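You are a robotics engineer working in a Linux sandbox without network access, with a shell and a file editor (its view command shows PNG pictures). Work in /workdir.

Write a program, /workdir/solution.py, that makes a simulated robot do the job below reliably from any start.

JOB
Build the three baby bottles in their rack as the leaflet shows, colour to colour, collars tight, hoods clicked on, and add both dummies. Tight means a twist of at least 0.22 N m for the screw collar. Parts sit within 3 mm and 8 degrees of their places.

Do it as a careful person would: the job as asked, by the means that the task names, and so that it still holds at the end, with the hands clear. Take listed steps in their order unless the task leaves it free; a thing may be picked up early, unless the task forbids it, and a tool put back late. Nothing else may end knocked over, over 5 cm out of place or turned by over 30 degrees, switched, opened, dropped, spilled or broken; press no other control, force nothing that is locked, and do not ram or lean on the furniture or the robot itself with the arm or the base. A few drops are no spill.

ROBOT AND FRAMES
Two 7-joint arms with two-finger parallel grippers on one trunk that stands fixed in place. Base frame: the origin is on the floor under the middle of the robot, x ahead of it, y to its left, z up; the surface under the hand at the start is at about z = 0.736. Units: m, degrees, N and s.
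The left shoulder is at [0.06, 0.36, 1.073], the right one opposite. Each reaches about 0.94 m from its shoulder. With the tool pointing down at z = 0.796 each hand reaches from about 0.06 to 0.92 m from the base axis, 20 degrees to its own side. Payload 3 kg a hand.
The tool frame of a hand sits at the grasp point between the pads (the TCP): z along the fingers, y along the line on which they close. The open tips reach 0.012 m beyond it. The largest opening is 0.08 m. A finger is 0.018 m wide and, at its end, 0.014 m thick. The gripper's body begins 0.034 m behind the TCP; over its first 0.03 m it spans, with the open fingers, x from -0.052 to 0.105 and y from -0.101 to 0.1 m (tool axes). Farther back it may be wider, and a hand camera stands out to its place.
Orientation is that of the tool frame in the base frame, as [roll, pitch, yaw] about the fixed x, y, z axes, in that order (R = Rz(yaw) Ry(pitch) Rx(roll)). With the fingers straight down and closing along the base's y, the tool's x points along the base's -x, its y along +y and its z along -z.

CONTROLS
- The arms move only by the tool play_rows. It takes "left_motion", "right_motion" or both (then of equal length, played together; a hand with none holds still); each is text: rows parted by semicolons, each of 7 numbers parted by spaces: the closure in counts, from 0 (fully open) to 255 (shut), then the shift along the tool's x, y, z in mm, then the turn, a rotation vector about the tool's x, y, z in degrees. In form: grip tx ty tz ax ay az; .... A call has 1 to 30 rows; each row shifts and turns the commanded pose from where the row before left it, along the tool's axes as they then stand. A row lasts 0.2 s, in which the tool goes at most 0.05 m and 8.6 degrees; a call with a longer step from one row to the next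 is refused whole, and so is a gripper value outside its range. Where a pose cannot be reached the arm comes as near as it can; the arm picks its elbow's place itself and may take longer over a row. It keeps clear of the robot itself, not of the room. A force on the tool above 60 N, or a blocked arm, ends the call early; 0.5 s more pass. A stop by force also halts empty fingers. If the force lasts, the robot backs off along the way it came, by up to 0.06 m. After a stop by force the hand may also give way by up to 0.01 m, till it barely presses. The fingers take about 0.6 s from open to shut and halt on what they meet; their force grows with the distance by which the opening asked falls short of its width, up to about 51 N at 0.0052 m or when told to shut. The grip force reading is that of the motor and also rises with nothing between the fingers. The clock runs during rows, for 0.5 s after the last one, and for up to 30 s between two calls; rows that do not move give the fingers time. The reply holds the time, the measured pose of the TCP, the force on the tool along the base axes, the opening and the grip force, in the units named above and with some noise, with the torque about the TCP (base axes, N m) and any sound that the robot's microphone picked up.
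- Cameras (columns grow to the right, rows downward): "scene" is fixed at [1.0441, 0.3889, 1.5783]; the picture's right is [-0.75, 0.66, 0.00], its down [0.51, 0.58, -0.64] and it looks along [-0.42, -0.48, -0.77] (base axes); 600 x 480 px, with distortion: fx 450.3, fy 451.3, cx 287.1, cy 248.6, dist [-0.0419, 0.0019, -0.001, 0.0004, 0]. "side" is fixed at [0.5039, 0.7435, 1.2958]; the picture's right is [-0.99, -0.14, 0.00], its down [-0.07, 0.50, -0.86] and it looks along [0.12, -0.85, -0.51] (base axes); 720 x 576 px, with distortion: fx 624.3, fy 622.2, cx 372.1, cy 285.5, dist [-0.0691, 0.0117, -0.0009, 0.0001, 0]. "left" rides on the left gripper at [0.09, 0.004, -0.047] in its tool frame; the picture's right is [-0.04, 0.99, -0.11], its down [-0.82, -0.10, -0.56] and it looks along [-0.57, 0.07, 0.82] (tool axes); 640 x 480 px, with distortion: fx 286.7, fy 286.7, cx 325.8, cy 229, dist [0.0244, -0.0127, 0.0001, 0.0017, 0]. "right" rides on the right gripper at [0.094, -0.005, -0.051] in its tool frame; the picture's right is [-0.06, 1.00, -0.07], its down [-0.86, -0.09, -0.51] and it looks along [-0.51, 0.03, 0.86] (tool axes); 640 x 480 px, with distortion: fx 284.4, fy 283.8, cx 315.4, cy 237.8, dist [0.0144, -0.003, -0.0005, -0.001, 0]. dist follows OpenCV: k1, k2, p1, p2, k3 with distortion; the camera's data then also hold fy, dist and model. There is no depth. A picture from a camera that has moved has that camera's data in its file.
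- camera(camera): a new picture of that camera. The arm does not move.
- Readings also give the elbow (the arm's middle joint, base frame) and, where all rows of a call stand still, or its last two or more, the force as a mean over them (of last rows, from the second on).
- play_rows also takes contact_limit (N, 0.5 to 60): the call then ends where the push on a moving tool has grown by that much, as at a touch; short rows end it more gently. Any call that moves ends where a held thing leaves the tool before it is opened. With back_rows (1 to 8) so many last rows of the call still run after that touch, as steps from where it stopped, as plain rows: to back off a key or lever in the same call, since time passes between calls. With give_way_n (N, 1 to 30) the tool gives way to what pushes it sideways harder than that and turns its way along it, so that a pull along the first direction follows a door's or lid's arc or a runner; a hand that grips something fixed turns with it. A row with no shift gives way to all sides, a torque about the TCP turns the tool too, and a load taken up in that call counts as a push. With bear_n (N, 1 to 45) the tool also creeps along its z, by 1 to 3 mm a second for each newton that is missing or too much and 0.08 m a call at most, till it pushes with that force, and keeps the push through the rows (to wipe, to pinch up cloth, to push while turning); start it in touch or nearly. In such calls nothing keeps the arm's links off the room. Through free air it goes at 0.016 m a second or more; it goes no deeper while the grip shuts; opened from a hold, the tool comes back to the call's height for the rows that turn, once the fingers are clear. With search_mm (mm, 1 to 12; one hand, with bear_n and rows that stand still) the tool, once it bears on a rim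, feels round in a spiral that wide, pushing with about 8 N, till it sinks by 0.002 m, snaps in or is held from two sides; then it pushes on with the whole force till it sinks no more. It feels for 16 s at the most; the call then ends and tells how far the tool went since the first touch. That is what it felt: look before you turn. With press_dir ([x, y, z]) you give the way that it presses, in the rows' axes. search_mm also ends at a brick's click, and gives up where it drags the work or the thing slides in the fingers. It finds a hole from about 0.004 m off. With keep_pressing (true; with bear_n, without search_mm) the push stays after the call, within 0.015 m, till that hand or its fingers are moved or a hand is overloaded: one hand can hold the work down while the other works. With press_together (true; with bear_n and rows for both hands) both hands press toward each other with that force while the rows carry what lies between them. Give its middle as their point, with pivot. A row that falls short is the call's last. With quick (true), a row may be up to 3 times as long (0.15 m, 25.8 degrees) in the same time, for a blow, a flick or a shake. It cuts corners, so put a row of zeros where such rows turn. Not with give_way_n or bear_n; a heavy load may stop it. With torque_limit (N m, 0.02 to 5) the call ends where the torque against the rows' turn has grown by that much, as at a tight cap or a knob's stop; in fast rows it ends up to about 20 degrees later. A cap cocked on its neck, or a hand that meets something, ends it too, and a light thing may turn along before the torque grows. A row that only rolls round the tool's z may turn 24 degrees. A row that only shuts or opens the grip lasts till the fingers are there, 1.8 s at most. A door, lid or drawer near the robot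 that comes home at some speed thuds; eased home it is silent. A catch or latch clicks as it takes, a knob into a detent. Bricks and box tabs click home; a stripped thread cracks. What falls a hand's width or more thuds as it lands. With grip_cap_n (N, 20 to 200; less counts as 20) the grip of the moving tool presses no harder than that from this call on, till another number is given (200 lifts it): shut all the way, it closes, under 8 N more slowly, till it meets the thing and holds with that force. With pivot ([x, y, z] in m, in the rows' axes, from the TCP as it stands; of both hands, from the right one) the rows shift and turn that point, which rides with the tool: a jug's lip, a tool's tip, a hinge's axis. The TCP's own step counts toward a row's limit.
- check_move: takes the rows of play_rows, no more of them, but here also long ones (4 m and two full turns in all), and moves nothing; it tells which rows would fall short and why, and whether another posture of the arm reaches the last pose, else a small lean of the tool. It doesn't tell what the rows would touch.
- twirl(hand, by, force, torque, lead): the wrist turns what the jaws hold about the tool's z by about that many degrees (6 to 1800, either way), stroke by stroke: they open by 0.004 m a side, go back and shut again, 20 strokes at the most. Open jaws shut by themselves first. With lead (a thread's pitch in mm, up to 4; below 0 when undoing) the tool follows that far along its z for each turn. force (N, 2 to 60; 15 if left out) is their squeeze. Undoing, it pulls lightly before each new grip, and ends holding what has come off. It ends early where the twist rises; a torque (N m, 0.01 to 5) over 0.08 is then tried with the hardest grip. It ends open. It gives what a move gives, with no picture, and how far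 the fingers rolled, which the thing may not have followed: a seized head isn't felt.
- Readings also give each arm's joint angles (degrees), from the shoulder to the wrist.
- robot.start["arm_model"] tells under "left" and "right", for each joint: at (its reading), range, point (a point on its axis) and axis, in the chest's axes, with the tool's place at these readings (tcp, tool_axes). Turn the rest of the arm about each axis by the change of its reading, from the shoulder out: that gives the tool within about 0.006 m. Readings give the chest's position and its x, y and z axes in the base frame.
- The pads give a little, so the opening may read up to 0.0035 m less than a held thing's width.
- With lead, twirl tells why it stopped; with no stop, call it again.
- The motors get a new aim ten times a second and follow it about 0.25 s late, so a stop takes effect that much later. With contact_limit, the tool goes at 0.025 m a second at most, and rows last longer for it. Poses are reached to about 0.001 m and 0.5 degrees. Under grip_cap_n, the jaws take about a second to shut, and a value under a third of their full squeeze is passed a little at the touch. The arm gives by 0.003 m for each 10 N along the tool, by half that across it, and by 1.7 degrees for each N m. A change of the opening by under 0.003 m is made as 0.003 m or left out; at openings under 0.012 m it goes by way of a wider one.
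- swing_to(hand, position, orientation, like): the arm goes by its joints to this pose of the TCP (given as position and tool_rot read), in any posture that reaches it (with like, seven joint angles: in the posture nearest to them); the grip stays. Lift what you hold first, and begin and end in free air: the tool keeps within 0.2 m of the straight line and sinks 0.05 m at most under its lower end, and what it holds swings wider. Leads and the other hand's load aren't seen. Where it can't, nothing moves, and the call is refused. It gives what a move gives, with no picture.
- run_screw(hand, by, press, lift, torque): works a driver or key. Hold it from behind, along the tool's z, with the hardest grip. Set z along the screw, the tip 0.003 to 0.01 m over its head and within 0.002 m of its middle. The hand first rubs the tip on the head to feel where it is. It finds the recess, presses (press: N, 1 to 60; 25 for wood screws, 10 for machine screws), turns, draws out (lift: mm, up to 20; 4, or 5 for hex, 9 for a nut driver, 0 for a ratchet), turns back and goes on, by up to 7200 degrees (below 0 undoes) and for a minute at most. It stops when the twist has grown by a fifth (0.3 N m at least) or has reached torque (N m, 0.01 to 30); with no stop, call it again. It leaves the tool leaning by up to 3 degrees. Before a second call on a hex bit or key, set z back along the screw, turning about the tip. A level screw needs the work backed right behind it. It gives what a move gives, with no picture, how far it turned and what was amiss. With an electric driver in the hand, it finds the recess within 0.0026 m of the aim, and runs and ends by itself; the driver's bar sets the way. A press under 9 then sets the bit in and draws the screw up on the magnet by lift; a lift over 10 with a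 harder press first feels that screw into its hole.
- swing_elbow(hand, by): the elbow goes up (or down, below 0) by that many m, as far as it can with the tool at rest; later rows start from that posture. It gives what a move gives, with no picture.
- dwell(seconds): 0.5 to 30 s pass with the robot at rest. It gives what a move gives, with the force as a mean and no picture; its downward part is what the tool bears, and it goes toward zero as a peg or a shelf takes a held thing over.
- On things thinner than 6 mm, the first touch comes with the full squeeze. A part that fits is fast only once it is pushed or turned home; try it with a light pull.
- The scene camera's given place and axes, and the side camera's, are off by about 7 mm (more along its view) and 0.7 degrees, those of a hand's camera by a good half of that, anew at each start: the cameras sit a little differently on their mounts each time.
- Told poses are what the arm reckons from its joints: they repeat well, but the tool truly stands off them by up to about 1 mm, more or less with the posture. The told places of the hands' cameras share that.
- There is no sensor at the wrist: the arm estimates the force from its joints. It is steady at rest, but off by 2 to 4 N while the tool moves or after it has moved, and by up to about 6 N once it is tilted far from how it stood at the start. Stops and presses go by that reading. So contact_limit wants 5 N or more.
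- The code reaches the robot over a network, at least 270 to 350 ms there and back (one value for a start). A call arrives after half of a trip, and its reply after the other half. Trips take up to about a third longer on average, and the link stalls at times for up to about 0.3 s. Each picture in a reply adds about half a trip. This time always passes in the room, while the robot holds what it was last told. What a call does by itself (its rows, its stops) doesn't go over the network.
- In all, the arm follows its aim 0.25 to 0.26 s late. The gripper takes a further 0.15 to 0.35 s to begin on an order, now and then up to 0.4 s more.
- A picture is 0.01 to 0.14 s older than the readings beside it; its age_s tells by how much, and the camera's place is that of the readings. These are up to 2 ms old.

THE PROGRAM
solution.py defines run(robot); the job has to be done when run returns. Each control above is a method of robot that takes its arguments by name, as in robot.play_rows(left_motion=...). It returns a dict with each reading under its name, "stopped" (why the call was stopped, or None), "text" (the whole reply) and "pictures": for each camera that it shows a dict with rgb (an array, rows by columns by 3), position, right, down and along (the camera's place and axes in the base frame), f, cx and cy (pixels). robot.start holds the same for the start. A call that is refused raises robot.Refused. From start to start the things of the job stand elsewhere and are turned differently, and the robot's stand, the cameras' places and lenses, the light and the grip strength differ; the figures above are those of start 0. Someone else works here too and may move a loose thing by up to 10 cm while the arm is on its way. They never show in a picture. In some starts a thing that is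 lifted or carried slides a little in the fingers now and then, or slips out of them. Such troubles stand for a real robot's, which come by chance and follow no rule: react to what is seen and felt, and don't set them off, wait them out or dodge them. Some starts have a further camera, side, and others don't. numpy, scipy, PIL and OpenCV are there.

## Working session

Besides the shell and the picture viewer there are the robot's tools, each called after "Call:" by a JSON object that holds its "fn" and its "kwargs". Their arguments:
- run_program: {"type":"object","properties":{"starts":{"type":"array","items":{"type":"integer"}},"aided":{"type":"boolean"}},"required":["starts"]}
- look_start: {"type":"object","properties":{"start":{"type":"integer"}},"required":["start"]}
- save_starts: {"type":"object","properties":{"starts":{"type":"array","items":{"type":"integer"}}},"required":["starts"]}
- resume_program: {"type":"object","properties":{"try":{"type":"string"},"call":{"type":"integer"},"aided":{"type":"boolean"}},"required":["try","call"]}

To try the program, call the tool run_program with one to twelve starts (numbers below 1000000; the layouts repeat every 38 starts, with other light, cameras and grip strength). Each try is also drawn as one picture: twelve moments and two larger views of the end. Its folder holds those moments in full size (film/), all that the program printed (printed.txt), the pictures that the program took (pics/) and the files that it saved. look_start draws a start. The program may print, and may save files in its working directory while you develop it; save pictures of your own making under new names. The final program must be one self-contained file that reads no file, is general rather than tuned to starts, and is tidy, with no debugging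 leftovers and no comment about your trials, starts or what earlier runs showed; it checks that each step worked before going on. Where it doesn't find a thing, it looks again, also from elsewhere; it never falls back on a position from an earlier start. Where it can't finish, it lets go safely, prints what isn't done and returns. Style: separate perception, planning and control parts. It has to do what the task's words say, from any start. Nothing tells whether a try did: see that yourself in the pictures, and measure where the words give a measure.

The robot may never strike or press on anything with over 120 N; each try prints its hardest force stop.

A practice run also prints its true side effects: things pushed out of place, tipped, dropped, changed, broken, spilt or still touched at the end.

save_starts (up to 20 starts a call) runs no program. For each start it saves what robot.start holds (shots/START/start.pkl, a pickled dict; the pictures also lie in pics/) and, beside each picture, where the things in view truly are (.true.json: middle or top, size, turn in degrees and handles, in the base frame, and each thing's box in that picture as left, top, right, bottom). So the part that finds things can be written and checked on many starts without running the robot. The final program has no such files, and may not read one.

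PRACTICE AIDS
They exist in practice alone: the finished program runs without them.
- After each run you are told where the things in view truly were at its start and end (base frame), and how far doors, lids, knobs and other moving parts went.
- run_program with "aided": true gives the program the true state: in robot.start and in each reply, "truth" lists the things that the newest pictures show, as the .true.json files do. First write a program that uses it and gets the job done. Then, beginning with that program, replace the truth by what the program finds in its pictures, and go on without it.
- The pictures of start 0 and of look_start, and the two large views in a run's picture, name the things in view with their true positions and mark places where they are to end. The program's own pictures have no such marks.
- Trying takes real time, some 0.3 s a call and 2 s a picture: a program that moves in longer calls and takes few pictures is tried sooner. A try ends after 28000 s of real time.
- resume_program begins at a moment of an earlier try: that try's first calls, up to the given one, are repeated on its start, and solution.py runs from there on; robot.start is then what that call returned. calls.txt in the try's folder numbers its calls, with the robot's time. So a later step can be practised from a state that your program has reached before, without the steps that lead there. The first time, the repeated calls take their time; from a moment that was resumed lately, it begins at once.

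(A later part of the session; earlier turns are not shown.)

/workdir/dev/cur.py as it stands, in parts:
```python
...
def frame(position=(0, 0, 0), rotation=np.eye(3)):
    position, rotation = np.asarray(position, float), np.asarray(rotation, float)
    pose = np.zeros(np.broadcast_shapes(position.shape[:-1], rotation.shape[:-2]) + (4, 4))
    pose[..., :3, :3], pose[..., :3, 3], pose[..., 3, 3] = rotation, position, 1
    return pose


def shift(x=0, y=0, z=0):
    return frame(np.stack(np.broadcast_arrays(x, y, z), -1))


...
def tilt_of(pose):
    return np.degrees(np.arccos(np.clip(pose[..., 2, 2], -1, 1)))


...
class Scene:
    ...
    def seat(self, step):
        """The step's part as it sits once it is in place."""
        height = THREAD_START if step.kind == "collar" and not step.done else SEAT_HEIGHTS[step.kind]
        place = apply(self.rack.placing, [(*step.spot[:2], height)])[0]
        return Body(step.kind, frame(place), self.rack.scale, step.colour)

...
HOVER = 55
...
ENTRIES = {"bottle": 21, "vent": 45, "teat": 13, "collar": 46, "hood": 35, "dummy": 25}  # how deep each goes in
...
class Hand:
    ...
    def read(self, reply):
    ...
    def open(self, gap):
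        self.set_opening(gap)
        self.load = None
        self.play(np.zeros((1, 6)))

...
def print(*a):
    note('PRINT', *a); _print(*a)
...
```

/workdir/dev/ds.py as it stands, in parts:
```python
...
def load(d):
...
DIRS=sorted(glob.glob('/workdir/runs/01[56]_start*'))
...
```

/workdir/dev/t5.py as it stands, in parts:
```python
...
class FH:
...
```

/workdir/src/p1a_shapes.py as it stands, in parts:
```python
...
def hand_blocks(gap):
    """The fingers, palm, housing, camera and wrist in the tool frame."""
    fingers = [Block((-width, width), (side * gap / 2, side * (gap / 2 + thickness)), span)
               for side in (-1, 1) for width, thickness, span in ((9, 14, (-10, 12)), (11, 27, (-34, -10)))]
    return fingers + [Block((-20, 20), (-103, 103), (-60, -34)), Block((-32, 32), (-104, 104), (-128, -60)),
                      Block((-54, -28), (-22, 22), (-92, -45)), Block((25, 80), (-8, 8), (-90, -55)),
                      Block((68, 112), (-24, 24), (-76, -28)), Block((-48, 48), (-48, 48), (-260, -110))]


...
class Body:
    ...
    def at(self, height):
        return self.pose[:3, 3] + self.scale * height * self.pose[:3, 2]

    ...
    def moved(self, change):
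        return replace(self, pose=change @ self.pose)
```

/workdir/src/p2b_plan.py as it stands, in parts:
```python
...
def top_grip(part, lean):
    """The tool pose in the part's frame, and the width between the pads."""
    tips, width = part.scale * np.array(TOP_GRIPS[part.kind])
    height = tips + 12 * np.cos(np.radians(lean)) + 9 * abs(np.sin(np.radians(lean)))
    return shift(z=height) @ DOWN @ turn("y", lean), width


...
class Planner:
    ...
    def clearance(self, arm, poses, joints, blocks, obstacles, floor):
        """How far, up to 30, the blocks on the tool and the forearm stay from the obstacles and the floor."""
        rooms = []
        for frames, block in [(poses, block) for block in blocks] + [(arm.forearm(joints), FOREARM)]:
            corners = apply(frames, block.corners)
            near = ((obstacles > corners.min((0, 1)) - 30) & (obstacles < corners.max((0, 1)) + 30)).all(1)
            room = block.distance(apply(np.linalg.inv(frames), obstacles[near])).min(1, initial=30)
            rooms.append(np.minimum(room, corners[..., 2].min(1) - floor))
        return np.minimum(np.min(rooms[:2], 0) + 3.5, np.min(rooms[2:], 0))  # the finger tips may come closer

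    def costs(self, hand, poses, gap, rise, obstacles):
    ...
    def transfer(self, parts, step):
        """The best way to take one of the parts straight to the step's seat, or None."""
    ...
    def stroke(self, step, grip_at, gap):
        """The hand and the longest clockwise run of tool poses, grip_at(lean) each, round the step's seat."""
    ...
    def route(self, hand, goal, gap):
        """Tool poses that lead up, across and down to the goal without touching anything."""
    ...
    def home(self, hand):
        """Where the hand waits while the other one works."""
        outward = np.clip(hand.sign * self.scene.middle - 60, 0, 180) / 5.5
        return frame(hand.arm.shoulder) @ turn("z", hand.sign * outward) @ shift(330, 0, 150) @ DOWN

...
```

```bash
cd /workdir && cat src/p3_hand.py src/p4_job.py dev/devtail.py dev/build.py dev/ds.py dev/t5.py
```

```text
# ----------------------------------------------------------------------------------------------
# Control
# ----------------------------------------------------------------------------------------------

class Hand:
    def __init__(self, robot, side):
        self.robot, self.side, self.sign = robot, side, 1 if side == "left" else -1
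        self.arm = Arm(robot.start, side)
        self.camera = Camera(self.picture(), self.arm.tool)
        self.closure, self.load, self.parked, self.heard = 0, None, False, ""
        self.read(robot.start)

    def read(self, reply):
        def reading(name):
            return np.array(reply[f"{self.side}_{name}"], float)

        attitude = Rotation.from_euler("xyz", reading("tool_rot"), degrees=True).as_matrix()
        self.pose, self.joints = frame(1000 * reading("position"), attitude), reading("joint angles")
        self.gap, self.force, self.torque = 1000 * reading("finger_gap"), reading("force"), reading("ft_torque")
        self.heard += "".join(row for row in reply["text"].splitlines() if row.startswith("heard"))

    def picture(self):
        return self.robot.camera(camera=self.side)["pictures"][self.side]

    def look(self):
        return View(self.camera, self.picture(), self.gap)

    def play(self, steps, **options):
        """Plays the steps as rows; tells whether they ran without a stop."""
        rows = [" ".join([str(self.closure), *(f"{value:.3f}" for value in step)]) for step in steps]
        for first in range(0, len(rows), 30):
            reply = self.robot.play_rows(**{f"{self.side}_motion": "; ".join(rows[first:first + 30])}, **options)
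            self.read(reply)
            if reply["stopped"]:
                return False
        return True

    def follow(self, waypoints, stride=48, **options):
        poses = [self.pose]
        for waypoint in waypoints:
            poses.extend(line(poses[-1], waypoint, stride, 8.4))
        return self.play(step_between(np.array(poses[:-1]), np.array(poses[1:])), **options)

    def off(self, pose):
        """How far the tool is from the pose; a degree counts as 1.5 mm."""
        return norm(step_between(self.pose, pose) * [1, 1, 1, 1.5, 1.5, 1.5])

    def reach(self, pose, within=0.5):
        """Goes straight to a pose nearby and corrects what is left over."""
        for _ in range(3):
            if self.off(pose) > within and not self.follow([pose], stride=25):
                raise Setback("the hand was stopped")
        if self.off(pose) > within + 2.5:
            raise Setback("the arm falls short")

    def swing(self, pose):
        """Goes to a pose nearby by the joints, which also brings the elbow upright."""
        self.read(self.robot.swing_to(
            hand=self.side, position=(pose[:3, 3] / 1000).tolist(), like=self.arm.solve(pose[None])[0][0].tolist(),
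            orientation=Rotation.from_matrix(pose[:3, :3]).as_euler("xyz", degrees=True).tolist()))

    def rise(self, height):
        return self.follow([self.arm.drawn_in(shift(z=height) @ self.pose)], stride=20)

    def set_opening(self, gap):
        self.closure = int(np.clip(round(255 * (1 - gap / 80)), 0, 255))

    def open(self, gap):
        self.set_opening(gap)
        self.load = None
        self.play(np.zeros((1, 6)))

    def close(self, force):
        self.closure = 255
        self.play(np.zeros((1, 6)), grip_cap_n=force)

    def bear(self, force, steps, **options):
        """Plays the steps while pressing straight down with that force."""
        return self.play(steps, bear_n=force, press_dir=(-self.pose[2, :3]).round(3).tolist(), **options)


# ----------------------------------------------------------------------------------------------
# The job
# ----------------------------------------------------------------------------------------------

class Job:
    def __init__(self, robot):
        self.robot = robot
        self.hands = [Hand(robot, "left"), Hand(robot, "right")]
        self.scene = Scene(np.mean([hand.pose[1, 3] for hand in self.hands]))
        self.planner = Planner(self.scene, self.hands)

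    def move(self, hand, goal, gap=None):
        route = self.planner.route(hand, goal, hand.gap if gap is None else gap)
        if gap is not None:
            hand.set_opening(gap)
        hand.parked = False
        if not hand.follow(route):
            raise Setback("the hand was stopped on its way")
        if hand.off(goal) > 12 or abs(hand.joints[2]) > 45:
            note(" SWING", hand.off(goal), hand.joints)  # dev
            hand.swing(goal)

    def park(self, hand):
        if not hand.parked:
            self.move(hand, self.planner.home(hand))
            hand.parked = True

    def travel(self, hand, goal, gap=None):
        self.park(next(other for other in self.hands if other is not hand))
        self.move(hand, goal, gap)

    def views_from(self, hand, poses):
        views = []
        for pose in poses:
            self.travel(hand, pose, 80)
            views.append(hand.look())
        return views

    def survey(self, nudge):
        return [view for hand in sorted(self.hands, key=lambda hand: hand.parked)
                for view in self.views_from(hand, self.planner.survey(hand, nudge))]

    def look_at(self, point):
        hand = min(self.hands, key=lambda hand: abs(norm(point - hand.arm.shoulder) - 600) + 100 * hand.parked)
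        return self.views_from(hand, self.planner.viewpoints(hand, point, 3, turning=130))

    def get_bearings(self):
        views = []
        for nudge in (0, -60, 50):
            views = views[-10:] + self.survey(nudge)
            if self.scene.find_rack(views):
                break
        else:
            raise Setback("the rack is nowhere to be seen")
        for hand in sorted(self.hands, key=lambda hand: hand.parked):
            views += self.views_from(hand, self.planner.viewpoints(hand, self.scene.rack.centre, 5))
        self.scene.take_stock(views)

    def pick(self, plan):
        hand = plan.hand
        self.travel(hand, shift(z=HOVER) @ plan.pick, plan.opening)
        part = self.scene.track(plan.part, [hand.look()])
        if not part:
            raise Setback("the part is not where it was")
        pick = part.pose @ np.linalg.inv(plan.part.pose) @ plan.pick
        hand.reach(shift(z=min(HOVER, part.points[:, 2].max() - pick[2, 3] + 20)) @ pick, within=1)
        if not hand.follow([pick], stride=5, contact_limit=10) and hand.off(pick) > 3:
            raise Setback("something is in the fingers' way")
        hand.reach(pick)
        hand.close(25)
        note(" grip", hand.gap, plan.width, hand.force)  # dev
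        self.scene.loose.remove(part)
        if abs(hand.gap + 1.5 - plan.width) > 5:
            raise Setback("the fingers missed the part")
        load = part.moved(np.linalg.inv(hand.pose))
        hand.load = load.moved(shift(y=-load.centre[1]))
        if not hand.rise(HOVER):
            raise Setback("the part did not come along")

    def line_up(self, hand, step, height):
        """Brings the held part over its seat by sight; returns the tool pose that seats it."""
        for _ in range(3):
            view = hand.look()
            held = self.scene.held(hand.load.moved(view.tool), view)
            if not held:
                raise Setback("the part is no longer in the fingers")
            hand.load = held.moved(np.linalg.inv(view.tool))
            seat = self.scene.aim(step, view, [held])
            if not seat:
                raise Setback("its seat is not where it was")
            place = lowered_onto(held, view.tool, seat)
            was_near = hand.off(shift(z=hand.pose[2, 3] - place[2, 3]) @ place) < 5
            hand.reach(shift(z=height if was_near else height + 12) @ place, within=0.4)
            if was_near:
                break
        return place

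    def place(self, plan, step):
        hand, entry = plan.hand, ENTRIES[step.kind] * plan.part.scale
        self.travel(hand, shift(z=entry + 20) @ plan.place)
        hand.heard = ""
        for nudge in ((0, 0), (0, 0), (1.2, 0), (-1.2, 0), (0, 1.2), (0, -1.2)):
            place = self.line_up(hand, step, entry + 5) @ shift(*nudge)
            free = hand.follow([shift(z=-1.5) @ place], stride=3, contact_limit=7)
            note(" down", free, hand.pose[:3, 3] - place[:3, 3], hand.force, hand.gap, hand.heard)  # dev
            if hand.pose[2, 3] - place[2, 3] < (6 if step.kind == "hood" else 2.5):
                break
            hand.reach(shift(z=entry + 12) @ place, within=2)
        hand.open(plan.width + 12)
        hand.rise(45)
        views = [hand.look()]
        self.scene.track_rack(views)
        seen = self.scene.sighting(step, views)
        step.placed = True

    def tighten(self, step):
        collar = self.scene.seat(step)
        width, raised = top_grip(collar, 0)[1], max(1, 43.3 * collar.scale - 44)
        hand, poses = self.planner.stroke(step, lambda lean: shift(z=raised) @ top_grip(collar, lean)[0], width + 10)
        self.travel(hand, shift(z=45) @ poses[0], width + 10)
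        views = [hand.look()]
        self.scene.track_rack(views)
        seen = self.scene.sighting(step, views)
        seat = self.scene.aim(step, views[0])
        poses = frame(seat.centre - collar.centre) @ poses
        axis, sweep = frame(seat.centre), 10 * (len(poses) - 1)
        pace = 20 if tilt_of(poses[0]) > 179 else 8

        def turning(angle, pace):
            count = int(np.ceil(abs(angle) / pace))
            return [step_between(poses[0], axis @ turn("z", -angle / count) @ np.linalg.inv(axis) @ poses[0])] * count

        start, turned = poses[0], 0
        hand.reach(shift(z=25) @ start)
        while turned < 700:
            hand.reach(start)
            hand.close(200)
            hand.bear(18, np.zeros((3, 6)))
            before = hand.pose[2, 3]
            hand.bear(18, turning(sweep, pace))
            sunk, twist = before - hand.pose[2, 3], hand.torque[2]
            hand.open(width + 10)
            note(" run", sweep, sunk, twist, hand.torque[2], hand.pose[2, 3] - poses[0][2, 3], stack_truth(seat))  # dev
            turned += sweep
            start = shift(z=max(start[2, 3] - sunk - poses[0][2, 3], -6.3 * collar.scale)) @ poses[0]
            hand.follow([shift(z=12) @ hand.pose])
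            hand.play(turning(-sweep, pace))
        inward = unit((self.scene.rack.centre - seat.centre) * [1, 1, 0])
        for push in (0, 7, 13):
            hand.reach(start)
            hand.close(200)
            rest = hand.force
            hand.bear(40, np.zeros((5, 6)))
            for _ in range(3):
                lack = (hand.force - rest) * [1, 1, 0] + push * inward
                hand.bear(40, [(*(0.25 * lack @ hand.pose[:3, :3]), 0, 0, 0), np.zeros(6)])
            before = hand.torque[2]
            hand.bear(40, turning(20, 5) + turning(10, 2))
            twist, force = hand.torque[2], hand.force - rest
            hand.open(width + 10)
            note(" tight", push, before, twist, hand.torque[2], force, hand.pose[:3, 3] - start[:3, 3], stack_truth(seat))  # dev
            hand.follow([shift(z=28) @ hand.pose])
            hand.play(turning(-30, pace))
        hand.reach(shift(z=45) @ poses[0], within=3)

    def click(self, step):
        hood = self.scene.seat(step)

        def tips_on_top(lean):
            return shift(z=hood.shape.height * hood.scale) @ DOWN @ turn("y", lean) @ shift(7 * np.sign(lean), 0, -12)

        heard = "".join(hand.heard for hand in self.hands)
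        hand, poses = self.planner.stroke(step, tips_on_top, 0)
        press = min(poses, key=hand.off)
        self.travel(hand, shift(z=30) @ press, 0)
        hand.reach(shift(z=10) @ press)
        hand.follow([shift(z=-2) @ press], stride=2, contact_limit=6)
        note(" touch", hand.pose[:3, 3] - press[:3, 3], hand.force, hand.heard)  # dev
        for force in (15, 30, 45):
            hand.bear(force, np.zeros((6, 6)))
            note(" press", hand.pose[:3, 3] - press[:3, 3], hand.force, hand.heard)  # dev
        hand.follow([shift(z=45) @ hand.pose])
        hand.set_opening(60)
        hand.reach(shift(z=35) @ press, within=3)
        self.scene.sighting(step, [hand.look()])

    def attempt(self, step):
        if not step.placed:
            parts = [part for part in self.scene.loose if part.name == self.scene.seat(step).name]
            plan = self.planner.transfer(parts, step) if parts else None
            if not plan:
                raise Setback("no plan")
            note(step.label, plan.hand.side, plan.cost, "lean", 180 - tilt_of(plan.place))  # dev
            self.pick(plan)
            self.place(plan, step)
        if step.kind == "collar":
            self.tighten(step)
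        if step.kind == "hood":
            self.click(step)
        step.done = True

    def recover(self):
        for hand in self.hands:
            if not hand.parked:
                hand.open(hand.gap + 15)
                hand.rise(60)
                self.scene.update(self.look_at(np.append(hand.pose[:2, 3], self.scene.level)))
                break

    def run(self):
        self.get_bearings()
        for step in self.scene.steps:
            for _ in range(3):
                if not step.done and all(lower.done for lower in step.below):
                    try:
                        self.attempt(step)
                    except Setback as setback:
                        print(f"{step.label}: {setback}")
                        self.recover()
        for hand in self.hands:
            self.park(hand)


def run(robot):
    Job(robot).run()


# ---- dev only ----
import pickle as _pk, time as _time, traceback as _tb
_S = dict(t=0, truth=[], rec=[], quiet=False)
def _f(x):
    if isinstance(x, (float, np.floating)) or (isinstance(x, np.ndarray) and x.ndim == 0): return ('%.2f' if abs(x) < 10 else '%.1f') % x
    if isinstance(x, np.ndarray): return '[' + ' '.join('%.1f' % v for v in x.ravel()) + ']'
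    return str(x)
_LINES = []
def note(*a):
    _LINES.append('%4d ' % _S['t'] + ' '.join(_f(x) for x in a))
    if _S.get('echo'): _print(_LINES[-1])
_print = print
def print(*a):
    note('PRINT', *a); _print(*a)
def stack_truth(seat):
    T = {t['name'].split()[1]: t for t in _S['truth'] if norm(1000 * np.array(t['centre'][:2]) - seat.centre[:2]) < 15}
    if 'collar' in T and 'bottle' in T: return 'b %d rel %d dz %d' % (T['bottle']['yaw'], (T['bottle']['yaw'] - T['collar']['yaw']) % 360, 1000 * (T['collar']['centre'][2] - T['bottle']['centre'][2]) + .5)
    return 'b %d' % T['bottle']['yaw'] if 'bottle' in T else ''
class _Rec:
    def __init__(s, robot): s.robot = robot; s.start = robot.start; s.Refused = robot.Refused
    def __getattr__(s, name):
        def call(**k):
            try: r = getattr(s.robot, name)(**k)
            except s.robot.Refused as e:
                note('REFUSED', name, e); _S['rec'].append((name, k, None)); raise
            _S['rec'].append((name, k, {**r, 'pictures': {c: {a: b for a, b in p.items() if a != 'rgb'} for c, p in (r.get('pictures') or {}).items()}}))
            _S['t'] = r.get('time_s', _S['t']); _S['truth'] = r.get('truth') or _S['truth']
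            if name != 'camera':
                ex = [l for l in r['text'].split('\n') if not l.startswith(('left_', 'right_', 'time_s', 'chest', 'left joints', 'right joints', 'stops so far', 'stopped in'))]
                if ex or (r['stopped'] and 'contact_limit' not in k): note('   >>', str(r['stopped'])[:100], ' | '.join(ex)[:200])
            return r
        return call
_run = run
def run(robot):
    t0, c0 = _time.time(), _time.process_time()
    try: _run(_Rec(robot))
    except Exception: print(_tb.format_exc()[-900:])
    note('real', _time.time() - t0, 'cpu', _time.process_time() - c0)
    if not _S.get('echo'):
        _pk.dump(({k: v for k, v in robot.start.items() if k != 'pictures'}, _S['rec']), open('rec.pkl', 'wb')); open('notes.txt', 'w').write('\n'.join(_LINES) + '\n')
import glob,sys,re
src=''.join(open(f).read() for f in sorted(glob.glob('/workdir/src/p*.py')))
if len(sys.argv)>1 and sys.argv[1]=='final': src=''.join(l for l in src.splitlines(True) if not l.rstrip().endswith('# dev'))
else: src+=open('/workdir/dev/devtail.py').read()+''.join(open(f).read() for f in sys.argv[1:])
compile(src,'solution.py','exec'); open('/workdir/solution.py','w').write(src); print(len(src.splitlines()),'lines')
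import sys,pickle,glob,time
import numpy as np
np.set_printoptions(precision=2,suppress=True,linewidth=220)
src=''.join(open(f).read() for f in sorted(glob.glob('/workdir/src/p*.py'))); open('/workdir/dev/cur.py','w').write(src+open('/workdir/dev/devtail.py').read())
from cur import *
import cur
del print
def load(d):
    st,L,Q=pickle.load(open(d+'/log.pkl','rb'))
    cams={s:Camera(st['pictures'][s],Arm(st,s).tool) for s in('left','right')}; V=[]; T={}
    for side,tag,pic,tr in [(s,'start',st['pictures'][s],st['truth']) for s in cams]+L:
        v=View(cams[side],pic,80); v.tag=tag; v.side=side; v.pic=pic; V.append(v)
        for t in tr: T[(t['name'],tuple(np.round(np.array(t['centre'])*1000)))]=t
    out=[]
    for t in T.values():
        t=dict(t,kind=t['name'].split()[1],c=1000*np.array(t['centre']))
        if all(norm(t['c']-o['c'])>5 for o in out): out.append(t)
    return st,cams,V,out
DIRS=sorted(glob.glob('/workdir/runs/01[56]_start*'))
def draw(v,bodies,z=1,col=(255,0,0),crop=None):
    im=cv2.resize(np.uint8(v.pic['rgb'] if hasattr(v,'pic') else v.image),None,fx=z,fy=z,interpolation=cv2.INTER_CUBIC)
    for b in bodies:
        X=apply(b.placing,b.shape.outline(b.local(v.eye))[0]); X=X[v.shows(X,[o for o in bodies if o is not b])]
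        for p in v.project(X): cv2.circle(im,tuple(((p+.5)*z*16-8).astype(int)),8,col,-1,cv2.LINE_AA,4)
    if crop is not None:
        c=(v.project(crop[0][None])[0]+.5)*z; im=cv2.getRectSubPix(im,(crop[1],crop[2]),(float(c[0]),float(c[1])))
    return im
def sheet(ims,cols,out='/workdir/pics/m.png'):
    ims=list(ims)
    while len(ims)%cols: ims.append(ims[0]*0)
    cv2.imwrite(out,np.vstack([np.hstack(ims[i:i+cols]) for i in range(0,len(ims),cols)])[...,::-1])
def loadcal(d):
    st,cams,V,T=load(d); p,k,C=pickle.load(open(d+'/cal.pkl','rb'))
    for s,c in cams.items(): c.mount,c.gains,c.chromas=C[s]; c.chromas[:TABLE]=CHROMAS[:TABLE]
    for v in V: v.develop()
    return 500*(st['left_position'][1]+st['right_position'][1]),cams,V,T,Body('rack',p,k)
from ds import *
from multiprocessing import Pool
class FH:
    def __init__(s,st,side,cam):
        s.side=side; s.sign=1 if side=='left' else -1; s.arm=Arm(st,side); s.camera=cam; s.parked=True; s.load=None; s.gap=80
    def at(s,p): s.pose=p; s.joints=s.arm.solve(p[None])[0][0]
def one(d):
    st,cams,V,T=load(d); V=V[2:]; t0=time.time(); sc=Scene(500*(st['left_position'][1]+st['right_position'][1])); out=[d[-7:]]
    sc.find_rack([v for v in V if v.tag=='survey']); sc.take_stock(V); t1=time.time()
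    out+=['missing',[p.name for p in sc.missing()],[(p.name,round(tilt_of(p.pose))) for p in sc.loose if tilt_of(p.pose)>1],[(t['kind'],t['tilt']) for t in T if t['tilt']>2],'err %.1f'%max(min([norm(p.centre-t['c']) for p in sc.loose if p.kind==t['kind']]) for t in T if t['kind']!='rack' and t['tilt']<3)]
    H=[FH(st,s,cams[s]) for s in cams]; pickle.dump((sc,H),open(d+'/scene.pkl','wb')); pl=Planner(sc,H)
    for h in H: h.at(pl.home(h))
    for s in sc.steps:
        p=pl.transfer([p for p in sc.loose if p.name==sc.seat(s).name],s)
        if p:
            out.append('%s%s%d/%d'%(s.kind[0],p.hand.side[0].upper(),round(180-tilt_of(p.place)),p.cost))
            try:
                pl.route(p.hand,shift(z=HOVER)@p.pick,p.opening); p.hand.at(shift(z=HOVER)@p.pick); sc.loose.remove(p.part); p.hand.load=p.part.moved(np.linalg.inv(p.pick)); p.hand.gap=p.width
                pl.route(p.hand,shift(z=ENTRIES[s.kind]*p.part.scale+20)@p.place,p.width)
            except Setback: out.append('NOROUTE')
            p.hand.load=None; p.hand.at(pl.home(p.hand))
        else: out.append(s.kind+' NONE')
        s.placed=True
        if s.kind=='collar':
            h,P=pl.stroke(s,lambda l:top_grip(sc.seat(s),l)[0],55); out.append('(%s%d x%d)'%(h.side[0],round(180-tilt_of(P[0])),len(P)))
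        s.done=True
    return ' '.join(map(str,out))+' t %.0f %.0f'%(t1-t0,time.time()-t1)
if __name__=='__main__':
    for r in Pool(2).imap(one,DIRS): print(r)
```

View /workdir/start0/pics/000_scene.png

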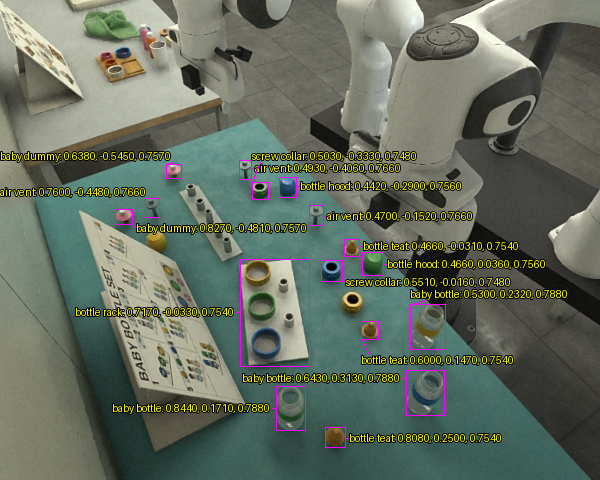

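View /workdir/start0/pics/000_side.png

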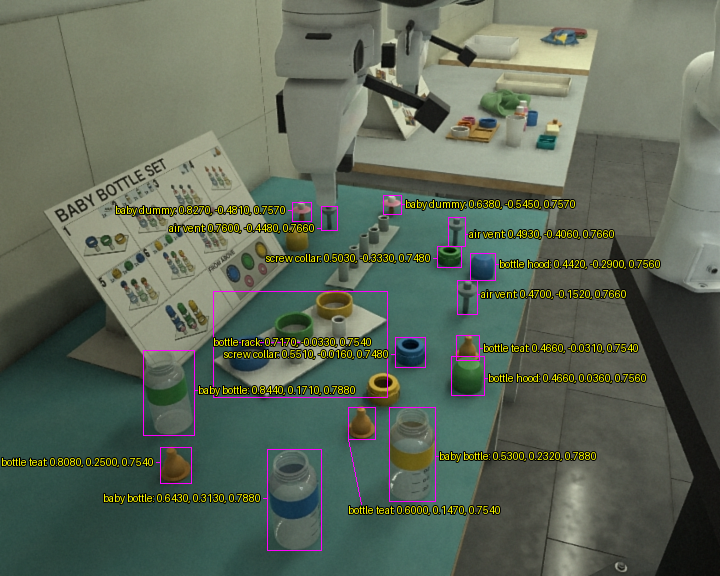

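```bash
cd /workdir && export OMP_NUM_THREADS=1 OPENBLAS_NUM_THREADS=1 && python3 - <<'E'
import re
p='src/p1a_shapes.py'; s=open(p).read()
s=s.replace('''    """The fingers, palm, housing, camera and wrist in the tool frame."""''','''    """The finger tips, finger roots, palm, housing, camera and wrist in the tool frame."""''')
s=s.replace('''               for side in (-1, 1) for width, thickness, span in ((9, 14, (-10, 12)), (11, 27, (-34, -10)))]''','''               for width, thickness, span in ((9, 14, (-10, 12)), (11, 27, (-34, -10))) for side in (-1, 1)]''')
open(p,'w').write(s)
p='src/p2b_plan.py'; s=open(p).read()
s=s.replace('''            rooms.append(np.minimum(room, corners[..., 2].min(1) - floor))
        return np.minimum(np.min(rooms[:2], 0) + 3.5, np.min(rooms[2:], 0))  # the finger tips may come closer
''','''            rooms.append((room, corners[..., 2].min(1) - floor))
        rooms = np.array(rooms)
        rooms[:2] *= [[3], [12]]  # the finger tips may come that many times closer
        return rooms.min((0, 1))
''')
open(p,'w').write(s)
E
cat > dev/t6.py <<'E'
from ds import *
from t5 import FH
from multiprocessing import Pool
def one(d):
    sc,H=pickle.load(open(d+'/scene.pkl','rb')); pl=Planner(sc,H); out=[d[-7:]]; t1=time.time()
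    for h in H: h.at(pl.home(h))
    for s in sc.steps:
        p=pl.transfer([p for p in sc.loose if p.name==sc.seat(s).name],s)
        if p:
            out.append('%s%s%d/%d'%(s.kind[0],p.hand.side[0].upper(),round(180-tilt_of(p.place)),p.cost))
            try:
                pl.route(p.hand,shift(z=HOVER)@p.pick,p.opening); p.hand.at(shift(z=HOVER)@p.pick); sc.loose.remove(p.part); p.hand.load=p.part.moved(np.linalg.inv(p.pick)); p.hand.gap=p.width
                pl.route(p.hand,shift(z=ENTRIES[s.kind]*p.part.scale+20)@p.place,p.width)
            except Setback: out.append('NOROUTE')
            p.hand.load=None; p.hand.at(pl.home(p.hand))
        else: out.append(s.kind+' NONE')
        s.placed=True
        if s.kind=='collar':
            h,P=pl.stroke(s,lambda l:top_grip(sc.seat(s),l)[0],55); out.append('(%s%d x%d)'%(h.side[0],round(180-tilt_of(P[0])),len(P)))
        s.done=True
    return ' '.join(map(str,out))+' t %.0f'%(time.time()-t1)
if __name__=='__main__':
    for r in Pool(2).imap(one,DIRS): print(r)
E
python3 dev/build.py; cd dev && python3 t6.py
```

```text
1467 lines
_start0 bL0/8 bL10/8 bR0/3 NOROUTE vL10/9 vR0/3 vR10/8 tL10/8 tR0/5 tR0/9 cL10/10 (l0 x25) cR10/10 (r10 x25) cR0/3 (r0 x25) hL10/8 hR0/5 hR0/7 dR28/40 dR20/41 t 20
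start32 bL10/16 bL0/4 bL0/3 vL0/4 vR0/4 vL20/19 tL0/4 tL0/3 tL10/11 cL10/9 (l0 x25) cL10/8 (l10 x25) cL0/5 (r0 x25) hL20/43 hL0/3 hL0/7 dR20/33 dR20/36 t 21
start42 bL0/3 bL0/3 bL0/3 vR0/4 vR0/3 vR36/42 tL0/3 tR0/3 tL0/3 collar NONE (l0 x25) cR0/7 (r10 x25) cL0/4 (r0 x25) hL0/3 hR0/3 hL0/3 dR20/38 dummy NONE t 18
start10 bL0/3 bL0/3 bR0/3 vR0/3 vR10/8 vL44/78 tR0/3 tL10/10 tR10/21 cR20/15 (l0 x25) cR0/4 (l0 x25) cL10/8 (r0 x25) hL0/3 hL0/5 hL0/5 dummy NONE dummy NONE t 16
start11 bL0/3 bL0/3 bL0/4 vR0/3 vL0/3 vL0/3 tR0/3 tL0/4 tR10/10 collar NONE (l0 x25) cR10/9 (r10 x25) cL0/3 (r0 x25) hL0/3 hL0/3 hR0/3 dL20/38 dR10/51 t 18
start13 bL0/3 bR0/3 bL10/10 vR0/3 vL0/3 vR0/4 tL0/3 tR0/3 tR0/4 cR0/4 (l0 x25) cL0/3 (r10 x25) cR10/9 (r0 x25) hL10/12 hR20/16 hL10/10 dummy NONE dummy NONE t 14
start15 bR0/3 bR0/3 bL0/3 vR0/3 vR0/4 vR10/8 tR0/3 tL0/3 tR10/13 cL0/4 (l0 x25) cR10/17 (r10 x25) cL0/6 (r0 x25) hR10/9 hL10/10 hL0/7 dR20/53 dummy NONE t 17
_start2 bR0/3 bL0/3 bL10/8 vL0/3 vL0/3 vR0/4 tR0/3 tL0/3 tL10/10 cR28/44 (l0 x25) cR10/9 (r10 x25) cR20/16 (r0 x25) hL0/3 hR10/11 hR20/16 dL28/42 dummy NONE t 18
start20 bL10/10 bL0/3 bL0/3 vL20/15 vR44/64 vent NONE tL10/11 tL0/5 tL10/10 cL10/8 (l10 x12) cL28/31 (l10 x25) cL0/3 (l0 x25) hR20/30 hL10/10 hood NONE dummy NONE dummy NONE t 16
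start22 bL10/11 bL0/4 bL0/7 vR0/3 vR0/3 vR0/5 tR0/5 tL10/11 tR10/29 cR0/8 (r0 x20) cL0/3 (r10 x25) cL20/19 (r0 x23) hL10/11 hL0/4 hR0/4 dR28/43 dR20/41 t 16
start25 bL0/6 bL0/3 bL0/4 vL0/3 vL0/3 vR0/3 tL0/3 tL0/6 tL10/14 cL0/3 (l0 x19) cR10/9 (l10 x25) cL0/3 (l0 x24) hL10/12 hL0/3 hR0/3 dL28/45 dL28/47 t 17
start35 bR0/3 bL0/3 bL20/19 vL0/3 vL0/5 vR20/19 tR0/5 tL10/8 tL10/16 cL0/3 (r0 x25) cR10/9 (l0 x25) cL10/11 (l0 x25) hL0/4 hR10/12 hL0/3 dummy NONE dummy NONE t 15
_start4 bL0/3 bL0/3 bL0/3 vR0/4 vR0/3 vR36/45 tL0/3 tR0/3 tL0/3 collar NONE (l0 x25) cR0/7 (r10 x25) cL0/4 (r0 x25) hL0/3 hR0/3 hL0/3 dR20/38 dummy NONE t 18
start73 bR0/3 bL0/3 bL20/19 vL0/3 vL0/4 vR20/20 tR0/5 tL10/8 tL10/16 cL0/3 (r0 x25) cR10/9 (l0 x25) cL10/11 (l0 x25) hL0/4 hR10/12 hL0/3 dummy NONE dummy NONE t 14
start80 bL0/3 bL0/3 bL0/3 vR0/4 vR0/3 vR36/42 tL0/3 tR0/3 tL0/3 collar NONE (l0 x25) cR0/7 (r10 x25) cL0/4 (r0 x25) hL0/3 hR0/3 hL0/3 dR20/38 dummy NONE t 18
```

Call:
{"fn": "run_program", "kwargs": {"starts": [32,25,22,0], "aided": true}}

```text
start 32: the program ran to its end; ended at 722 s after 355 calls; force stops 0; side effects: none; picture: runs/017_start32/film.png
truly, at the start (base frame, m): bottle rack middle [0.479, 0.283, 0.757], turned -77.0 degrees; baby bottle middle [0.326, 0.526, 0.794], turned -36.0 degrees; air vent middle [0.49, 0.031, 0.77], turned -134.0 degrees; bottle teat middle [0.632, 0.297, 0.758], turned 100.0 degrees; baby bottle middle [0.584, 0.776, 0.794], turned 34.0 degrees; air vent middle [0.767, -0.031, 0.77], turned 176.0 degrees; bottle teat middle [0.594, 0.019, 0.758], turned -53.0 degrees; baby bottle middle [0.603, 0.405, 0.794], turned 44.0 degrees; air vent middle [0.83, 0.005, 0.776], turned -147.0 degrees; bottle teat middle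 [0.728, 0.312, 0.758], turned 134.0 degrees; baby dummy middle [0.603, 0.118, 0.761], turned -162.0 degrees; baby dummy middle [0.678, -0.025, 0.761], turned 172.0 degrees; screw collar middle [0.564, 0.471, 0.751], turned -15.0 degrees; bottle hood middle [0.89, 0.177, 0.759], turned 92.0 degrees; screw collar middle [0.381, 0.747, 0.751], turned -107.0 degrees; bottle hood middle [0.631, -0.099, 0.759], turned -142.0 degrees
truly, at the end (base frame, m): bottle rack middle [0.478, 0.283, 0.757], turned -77.0 degrees; baby bottle middle [0.478, 0.382, 0.802], turned -96.0 degrees; air vent middle [0.478, 0.382, 0.842], turned -94.0 degrees; bottle teat middle [0.632, 0.297, 0.758], turned 100.0 degrees; baby bottle middle [0.499, 0.289, 0.802], turned -16.0 degrees; air vent middle [0.499, 0.289, 0.842], turned -154.0 degrees; bottle teat middle [0.594, 0.019, 0.758], turned -54.0 degrees; baby bottle middle [0.522, 0.196, 0.802], turned 25.0 degrees; air vent middle [0.522, 0.196, 0.842], turned -85.0 degrees; bottle teat middle [0.728, 0.312, 0.758], turned 134.0 degrees; baby dummy middle [0.432, 0.322, 0.771], turned 98.0 degrees; baby dummy middle [0.455, 0.228, 0.771], turned -18.0 degrees; screw collar middle [0.564, 0.471, 0.751], turned -15.0 degrees; bottle hood middle [0.89, 0.177, 0.759], turned 92.0 degrees; screw collar middle [0.381, 0.747, 0.751], turned -107.0 degrees; bottle hood middle [0.631, -0.099, 0.759], turned -142.0 degrees
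the teat at the blue ring: the fingers missed the part
the teat at the blue ring: the fingers missed the part
the teat at the blue ring: the fingers missed the part
the teat at the green ring: the fingers missed the part
the teat at the green ring: the fingers missed the part
the teat at the green ring: the fingers missed the part
the teat at the yellow ring: the fingers missed the part
the teat at the yellow ring: the fingers missed the part
the teat at the yellow ring: the fingers missed the part

start 25: the program ran to its end; ended at 831 s after 423 calls; force stops 0; side effects: baby teat0 was dropped, not set down; picture: runs/017_start25/film.png
truly, at the start (base frame, m): bottle rack middle [0.593, 0.279, 0.764], turned -171.0 degrees; baby bottle middle [0.454, 0.373, 0.798], turned -25.0 degrees; air vent middle [0.573, -0.028, 0.776], turned 36.0 degrees; bottle teat middle [0.52, 0.64, 0.765], turned 19.0 degrees; baby bottle middle [0.559, 0.573, 0.798], turned 110.0 degrees; air vent middle [0.81, 0.177, 0.776], turned -65.0 degrees; bottle teat middle [0.664, 0.514, 0.765], turned 174.0 degrees; baby bottle middle [0.795, 0.575, 0.798], turned -92.0 degrees; air vent middle [0.819, -0.242, 0.776], turned -54.0 degrees; bottle teat middle [0.541, 0.375, 0.765], turned 143.0 degrees; baby dummy middle [0.873, 0.095, 0.768], turned 94.0 degrees; baby dummy middle [0.757, -0.159, 0.768], turned 56.0 degrees; screw collar middle [0.589, -0.181, 0.759], turned 118.0 degrees; bottle hood middle [0.732, -0.089, 0.766], turned -37.0 degrees; screw collar middle [0.845, -0.31, 0.759], turned 172.0 degrees; bottle hood middle [0.66, -0.133, 0.766], turned 144.0 degrees
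truly, at the end (base frame, m): bottle rack middle [0.593, 0.279, 0.764], turned -170.0 degrees; baby bottle middle [0.683, 0.274, 0.805], turned -34.0 degrees; air vent middle [0.683, 0.275, 0.842], turned 66.0 degrees; bottle teat middle [0.461, 0.326, 0.761], turned 25.0 degrees; baby bottle middle [0.595, 0.26, 0.805], turned 81.0 degrees; air vent middle [0.596, 0.26, 0.842], turned -65.0 degrees; bottle teat middle [0.424, 0.384, 0.757], turned -119.0 degrees; baby bottle middle [0.51, 0.245, 0.805], turned -121.0 degrees; air vent middle [0.51, 0.245, 0.842], turned -14.0 degrees; bottle teat middle [0.473, 0.371, 0.757], turned -35.0 degrees; baby dummy middle [0.631, 0.319, 0.777], turned 46.0 degrees; baby dummy middle [0.544, 0.304, 0.777], turned 7.0 degrees; screw collar middle [0.589, -0.181, 0.759], turned 118.0 degrees; bottle hood middle [0.732, -0.089, 0.766], turned -37.0 degrees; screw collar middle [0.845, -0.31, 0.759], turned 172.0 degrees; bottle hood middle [0.66, -0.133, 0.766], turned 144.0 degrees
the teat at the blue ring: the fingers missed the part
the teat at the blue ring: the fingers missed the part
the teat at the blue ring: the fingers missed the part
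the teat at the green ring: the fingers missed the part
the teat at the green ring: its seat is not where it was
the teat at the green ring: the fingers missed the part
the teat at the yellow ring: the fingers missed the part
the teat at the yellow ring: its seat is not where it was
the collar at the yellow ring: its seat is not where it was
the collar at the yellow ring: no plan
the collar at the yellow ring: no plan

start 22: the program ran to its end; ended at 663 s after 336 calls; force stops 0; side effects: none; picture: runs/017_start22/film.png
truly, at the start (base frame, m): bottle rack middle [0.467, 0.202, 0.764], turned -3.0 degrees; baby bottle middle [0.571, 0.369, 0.799], turned -80.0 degrees; air vent middle [0.363, 0.032, 0.776], turned -23.0 degrees; bottle teat middle [0.487, 0.376, 0.764], turned -162.0 degrees; baby bottle middle [0.736, 0.59, 0.799], turned -5.0 degrees; air vent middle [0.729, -0.062, 0.776], turned 35.0 degrees; bottle teat middle [0.554, -0.079, 0.764], turned -39.0 degrees; baby bottle middle [0.425, 0.419, 0.799], turned -135.0 degrees; air vent middle [0.604, -0.254, 0.776], turned 19.0 degrees; bottle teat middle [0.851, -0.139, 0.764], turned 26.0 degrees; baby dummy middle [0.482, -0.252, 0.767], turned 165.0 degrees; baby dummy middle [0.543, -0.181, 0.767], turned 84.0 degrees; screw collar middle [0.706, 0.088, 0.758], turned -135.0 degrees; bottle hood middle [0.61, 0.498, 0.766], turned 101.0 degrees; screw collar middle [0.402, -0.135, 0.758], turned 88.0 degrees; bottle hood middle [0.461, -0.061, 0.766], turned -48.0 degrees
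truly, at the end (base frame, m): bottle rack middle [0.468, 0.204, 0.764], turned -2.0 degrees; baby bottle middle [0.378, 0.23, 0.806], turned -79.0 degrees; air vent middle [0.559, 0.223, 0.844], turned -23.0 degrees; bottle teat middle [0.487, 0.376, 0.764], turned -162.0 degrees; baby bottle middle [0.47, 0.226, 0.806], turned -44.0 degrees; air vent middle [0.378, 0.231, 0.844], turned 76.0 degrees; bottle teat middle [0.509, -0.037, 0.764], turned -37.0 degrees; baby bottle middle [0.56, 0.223, 0.806], turned -164.0 degrees; air vent middle [0.471, 0.226, 0.844], turned 69.0 degrees; bottle teat middle [0.851, -0.139, 0.764], turned 26.0 degrees; baby dummy middle [0.422, 0.173, 0.777], turned 75.0 degrees; baby dummy middle [0.512, 0.169, 0.777], turned 24.0 degrees; screw collar middle [0.706, 0.088, 0.758], turned -135.0 degrees; bottle hood middle [0.61, 0.498, 0.766], turned 101.0 degrees; screw collar middle [0.402, -0.135, 0.758], turned 88.0 degrees; bottle hood middle [0.461, -0.061, 0.766], turned -48.0 degrees
the teat at the blue ring: the fingers missed the part
the teat at the blue ring: the fingers missed the part
the teat at the blue ring: the fingers missed the part
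the teat at the green ring: the fingers missed the part
the teat at the green ring: the fingers missed the part
the teat at the green ring: the part is not where it was
the teat at the yellow ring: the fingers missed the part
the teat at the yellow ring: the fingers missed the part
the teat at the yellow ring: the fingers missed the part

start 0: the program ran to its end; ended at 731 s after 362 calls; force stops 1, the hardest at 60 N; side effects: none; picture: runs/017_start0/film.png
truly, at the start (base frame, m): bottle rack middle [0.717, -0.033, 0.754], turned -124.0 degrees; baby bottle middle [0.643, 0.313, 0.788], turned -97.0 degrees; air vent middle [0.76, -0.448, 0.766], turned -80.0 degrees; bottle teat middle [0.808, 0.25, 0.754], turned -89.0 degrees; baby bottle middle [0.844, 0.171, 0.788], turned -22.0 degrees; air vent middle [0.47, -0.152, 0.766], turned 136.0 degrees; bottle teat middle [0.6, 0.147, 0.754], turned -129.0 degrees; baby bottle middle [0.53, 0.232, 0.788], turned -140.0 degrees; air vent middle [0.493, -0.406, 0.766], turned -17.0 degrees; bottle teat middle [0.466, -0.031, 0.754], turned 137.0 degrees; baby dummy middle [0.827, -0.481, 0.757], turned -109.0 degrees; baby dummy middle [0.638, -0.545, 0.757], turned 145.0 degrees; screw collar middle [0.551, -0.016, 0.748], turned -108.0 degrees; bottle hood middle [0.442, -0.29, 0.756], turned -34.0 degrees; screw collar middle [0.503, -0.333, 0.748], turned -106.0 degrees; bottle hood middle [0.466, 0.036, 0.756], turned 176.0 degrees
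truly, at the end (base frame, m): bottle rack middle [0.718, -0.033, 0.754], turned -124.0 degrees; baby bottle middle [0.784, 0.031, 0.795], turned -118.0 degrees; air vent middle [0.784, 0.031, 0.833], turned -60.0 degrees; bottle teat middle [0.889, 0.292, 0.754], turned -92.0 degrees; baby bottle middle [0.735, -0.043, 0.795], turned -42.0 degrees; air vent middle [0.735, -0.043, 0.833], turned 155.0 degrees; bottle teat middle [0.684, -0.12, 0.87], turned -122.0 degrees; baby bottle middle [0.685, -0.119, 0.795], turned -148.0 degrees; air vent middle [0.684, -0.119, 0.833], turned 34.0 degrees; bottle teat middle [0.467, -0.032, 0.754], turned 134.0 degrees; baby dummy middle [0.715, 0.023, 0.767], turned -158.0 degrees; baby dummy middle [0.665, -0.051, 0.767], turned -44.0 degrees; screw collar middle [0.551, -0.016, 0.748], turned -108.0 degrees; bottle hood middle [0.442, -0.29, 0.756], turned -34.0 degrees; screw collar middle [0.503, -0.333, 0.748], turned -106.0 degrees; bottle hood middle [0.466, 0.036, 0.756], turned 176.0 degrees
the bottle at the yellow ring: the hand was stopped
the teat at the blue ring: the fingers missed the part
the teat at the blue ring: the fingers missed the part
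the teat at the blue ring: the part is not where it was
the teat at the green ring: the fingers missed the part
the teat at the green ring: the fingers missed the part
the teat at the green ring: the fingers missed the part
the teat at the yellow ring: the part is no longer in the fingers
the teat at the yellow ring: the fingers missed the part
the teat at the yellow ring: the fingers missed the part
```

```bash
cd /workdir && grep -v found runs/017_start0/notes.txt | cut -c1-170 | grep -v " track " | head -150
```

```text
  42 rack [716.8 -33.3 753.9] 1.00 0.60
  91 the bottle at the blue ring left 5.19 lean 0.00
 116  grip 33.5 35.0 [0.8 1.0 4.2]
 121  held blue bottle [0.2 -0.5 0.3] [-0.5 0.0] 0.54 0.57
 121  rack [-0.8 0.6 -0.1 0.0] 0.60
 128  down True [-0.2 0.0 0.2] [1.5 0.5 3.4] 33.5 
 131  rack [-0.3 0.0 -0.4 0.0] 0.50
 131  sight blue bottle [-0.1 -0.2 1.0] 0.12 0.53
 131 the bottle at the green ring left 5.30 lean 10.00
 144  grip 33.0 35.0 [1.0 0.6 0.1]
 150  held green bottle [-0.5 -0.1 0.2] [-0.2 -0.0] 0.58 0.60
 150  rack [0.6 0.3 -0.2 -0.0] 0.57
 157  down True [-0.4 -0.1 1.4] [1.1 0.2 3.6] 33.0 
 160  rack [-0.1 -0.3 0.3 -0.0] 0.48
 160  sight green bottle [0.3 0.0 0.9] 0.10 0.57
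 160 the bottle at the yellow ring left 2.40 lean 0.00
 174    >> stopped in row 1 (left hand): the force on the tool passed its limit at 60 N (the readings are from  
 174  grip 34.3 35.0 [2.0 -0.1 0.9]
 180  held yellow bottle [-0.2 -0.5 0.3] [-0.5 0.1] 0.61 0.65
 180  rack [0.6 0.2 -0.0 -0.1] 0.54
 182    >> stopped in row 1 (left hand): the held thing left the tool; the commanded pose is now the measured o 
 182 PRINT the bottle at the yellow ring: the hand was stopped
 205  rack [0.0 -1.4 0.2 0.1] 0.49
 205 the bottle at the yellow ring right 15.2 lean 0.00
 219  grip 33.5 35.0 [-0.2 -0.9 1.1]
 223  held yellow bottle [-1.0 -0.6 0.8] [-0.1 -0.1] 0.60 0.64
 223  rack [0.2 0.1 0.3 0.0] 0.62
 229  down True [0.6 0.0 0.1] [-0.4 -0.8 4.5] 33.5 
 232  rack [-0.0 0.2 0.2 -0.1] 0.27
 232  sight yellow bottle [0.3 0.2 0.8] 0.25 0.49
 232 the vent at the blue ring right 6.98 lean 10.00
 245  grip 12.0 12.6 [-1.6 -0.9 0.3]
 251  held vent [-0.5 -0.2 0.6] [-0.2 -1.2] 0.50 0.50
 251  rack [-0.6 -0.1 -0.3 -0.1] 0.62
 251  aim bottle [-1.1 0.5 0.2] 0.56
 258  down True [-0.1 -0.0 0.2] [-0.6 -0.7 5.6] 12.0 
 262  rack [-0.1 0.1 -0.1 -0.0] 0.63
 262  sight vent [0.0 1.0 1.1] 0.53 0.47
 262 the vent at the green ring left 4.40 lean 0.00
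 285  grip 12.0 12.6 [0.5 -0.2 -0.2]
 290  held vent [-0.7 -0.4 1.3] [0.1 0.1] 0.48 0.48
 290  rack [0.4 1.3 0.0 -0.0] 0.56
 290  aim bottle [-0.2 0.1 -0.0] 0.42
 298  down True [0.2 0.6 0.0] [0.1 0.7 3.2] 12.0 
 301  rack [-0.2 -0.3 -0.3 0.0] 0.54
 301  sight vent [0.3 1.2 1.8] 0.30 0.44
 301 the vent at the yellow ring right 8.61 lean 10.00
 319  grip 12.0 12.6 [-0.1 1.1 1.9]
 324  held vent [-1.0 -1.0 1.8] [0.4 0.6] 0.42 0.42
 324  rack [0.9 -1.0 0.6 0.2] 0.58
 324  aim bottle [-0.3 -0.1 -0.1] 0.23
 333  down True [1.4 -0.5 0.8] [-1.6 -1.0 6.5] 12.0 
 336  rack [-0.5 0.1 0.5 -0.2] 0.58
 336  sight vent [0.6 0.1 0.7] 0.41 0.52
 336 the teat at the blue ring left 8.17 lean 0.00
 357  grip 17.0 25.0 [0.9 2.7 -1.2]
 357 PRINT the teat at the blue ring: the fingers missed the part
 375 the teat at the blue ring left 5.15 lean 0.00
 392  grip 18.2 25.0 [0.8 0.6 1.5]
 392 PRINT the teat at the blue ring: the fingers missed the part
 410 the teat at the blue ring left 5.15 lean 0.00
 417 PRINT the teat at the blue ring: the part is not where it was
 436 the teat at the green ring left 2.96 lean 0.00
 453  grip 17.5 25.0 [1.1 0.2 0.8]
 453 PRINT the teat at the green ring: the fingers missed the part
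 460  SWING 0.55 [-28.4 44.4 50.9 92.6 -21.7 74.7 -133.0]
 474 the teat at the green ring left 2.70 lean 0.00
 491  grip 17.0 25.0 [2.2 1.5 1.1]
 491 PRINT the teat at the green ring: the fingers missed the part
 507 the teat at the green ring left 2.71 lean 0.00
 522  grip 17.5 25.0 [0.5 0.3 1.0]
 522 PRINT the teat at the green ring: the fingers missed the part
 538 the teat at the yellow ring left 2.95 lean 0.00
 553  grip 18.7 25.0 [2.5 1.6 0.0]
 557  held teat [-3.7 0.3 1.6] [6.1 1.0] 0.16 0.22
 557 PRINT the teat at the yellow ring: the part is no longer in the fingers
 580  rack [-0.1 -0.3 -0.7 0.1] 0.61
 580 the teat at the yellow ring right 6.84 lean 0.00
 595  grip 16.5 25.0 [-1.9 -0.7 1.5]
 595 PRINT the teat at the yellow ring: the fingers missed the part
 614  rack [0.7 -0.1 0.1 0.1] 0.58
 614 the teat at the yellow ring right 6.91 lean 0.00
 631  grip 18.2 25.0 [-0.6 -1.3 1.6]
 631 PRINT the teat at the yellow ring: the fingers missed the part
 639  SWING 0.61 [-26.7 23.4 56.8 122.5 -1.1 51.5 -110.3]
 653  rack [0.0 -0.0 0.3 0.1] 0.57
 653 dummy 1 right 28.2 lean 20.0
 668  grip 15.5 16.5 [-0.4 -1.4 0.1]
 675  held dummy [0.7 -1.2 -0.3] [-2.9 1.6] 0.46 0.46
 675  rack [-0.5 0.1 -0.9 -0.1] 0.58
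 682  down True [0.8 0.6 0.5] [-1.5 -2.4 3.3] 15.5 
 685  rack [-0.3 0.5 -0.0 -0.1] 0.47
 685  sight dummy [0.5 -0.3 -0.1] 1.37 0.48
 685 dummy 2 right 30.3 lean 20.0
 704  grip 15.8 16.5 [1.2 -0.7 1.8]
 715  held dummy [0.7 -0.7 -0.2] [-2.4 0.7] 0.36 0.37
 715  rack [-0.1 -0.4 0.2 0.0] 0.52
 722  down True [-0.1 0.7 0.4] [-1.0 -3.2 6.0] 15.8 
 725  rack [0.0 -0.2 0.1 -0.1] 0.39
 725  sight dummy [0.1 0.3 0.1] 2.02 0.44
 731 real 502.6 cpu 60.1
```

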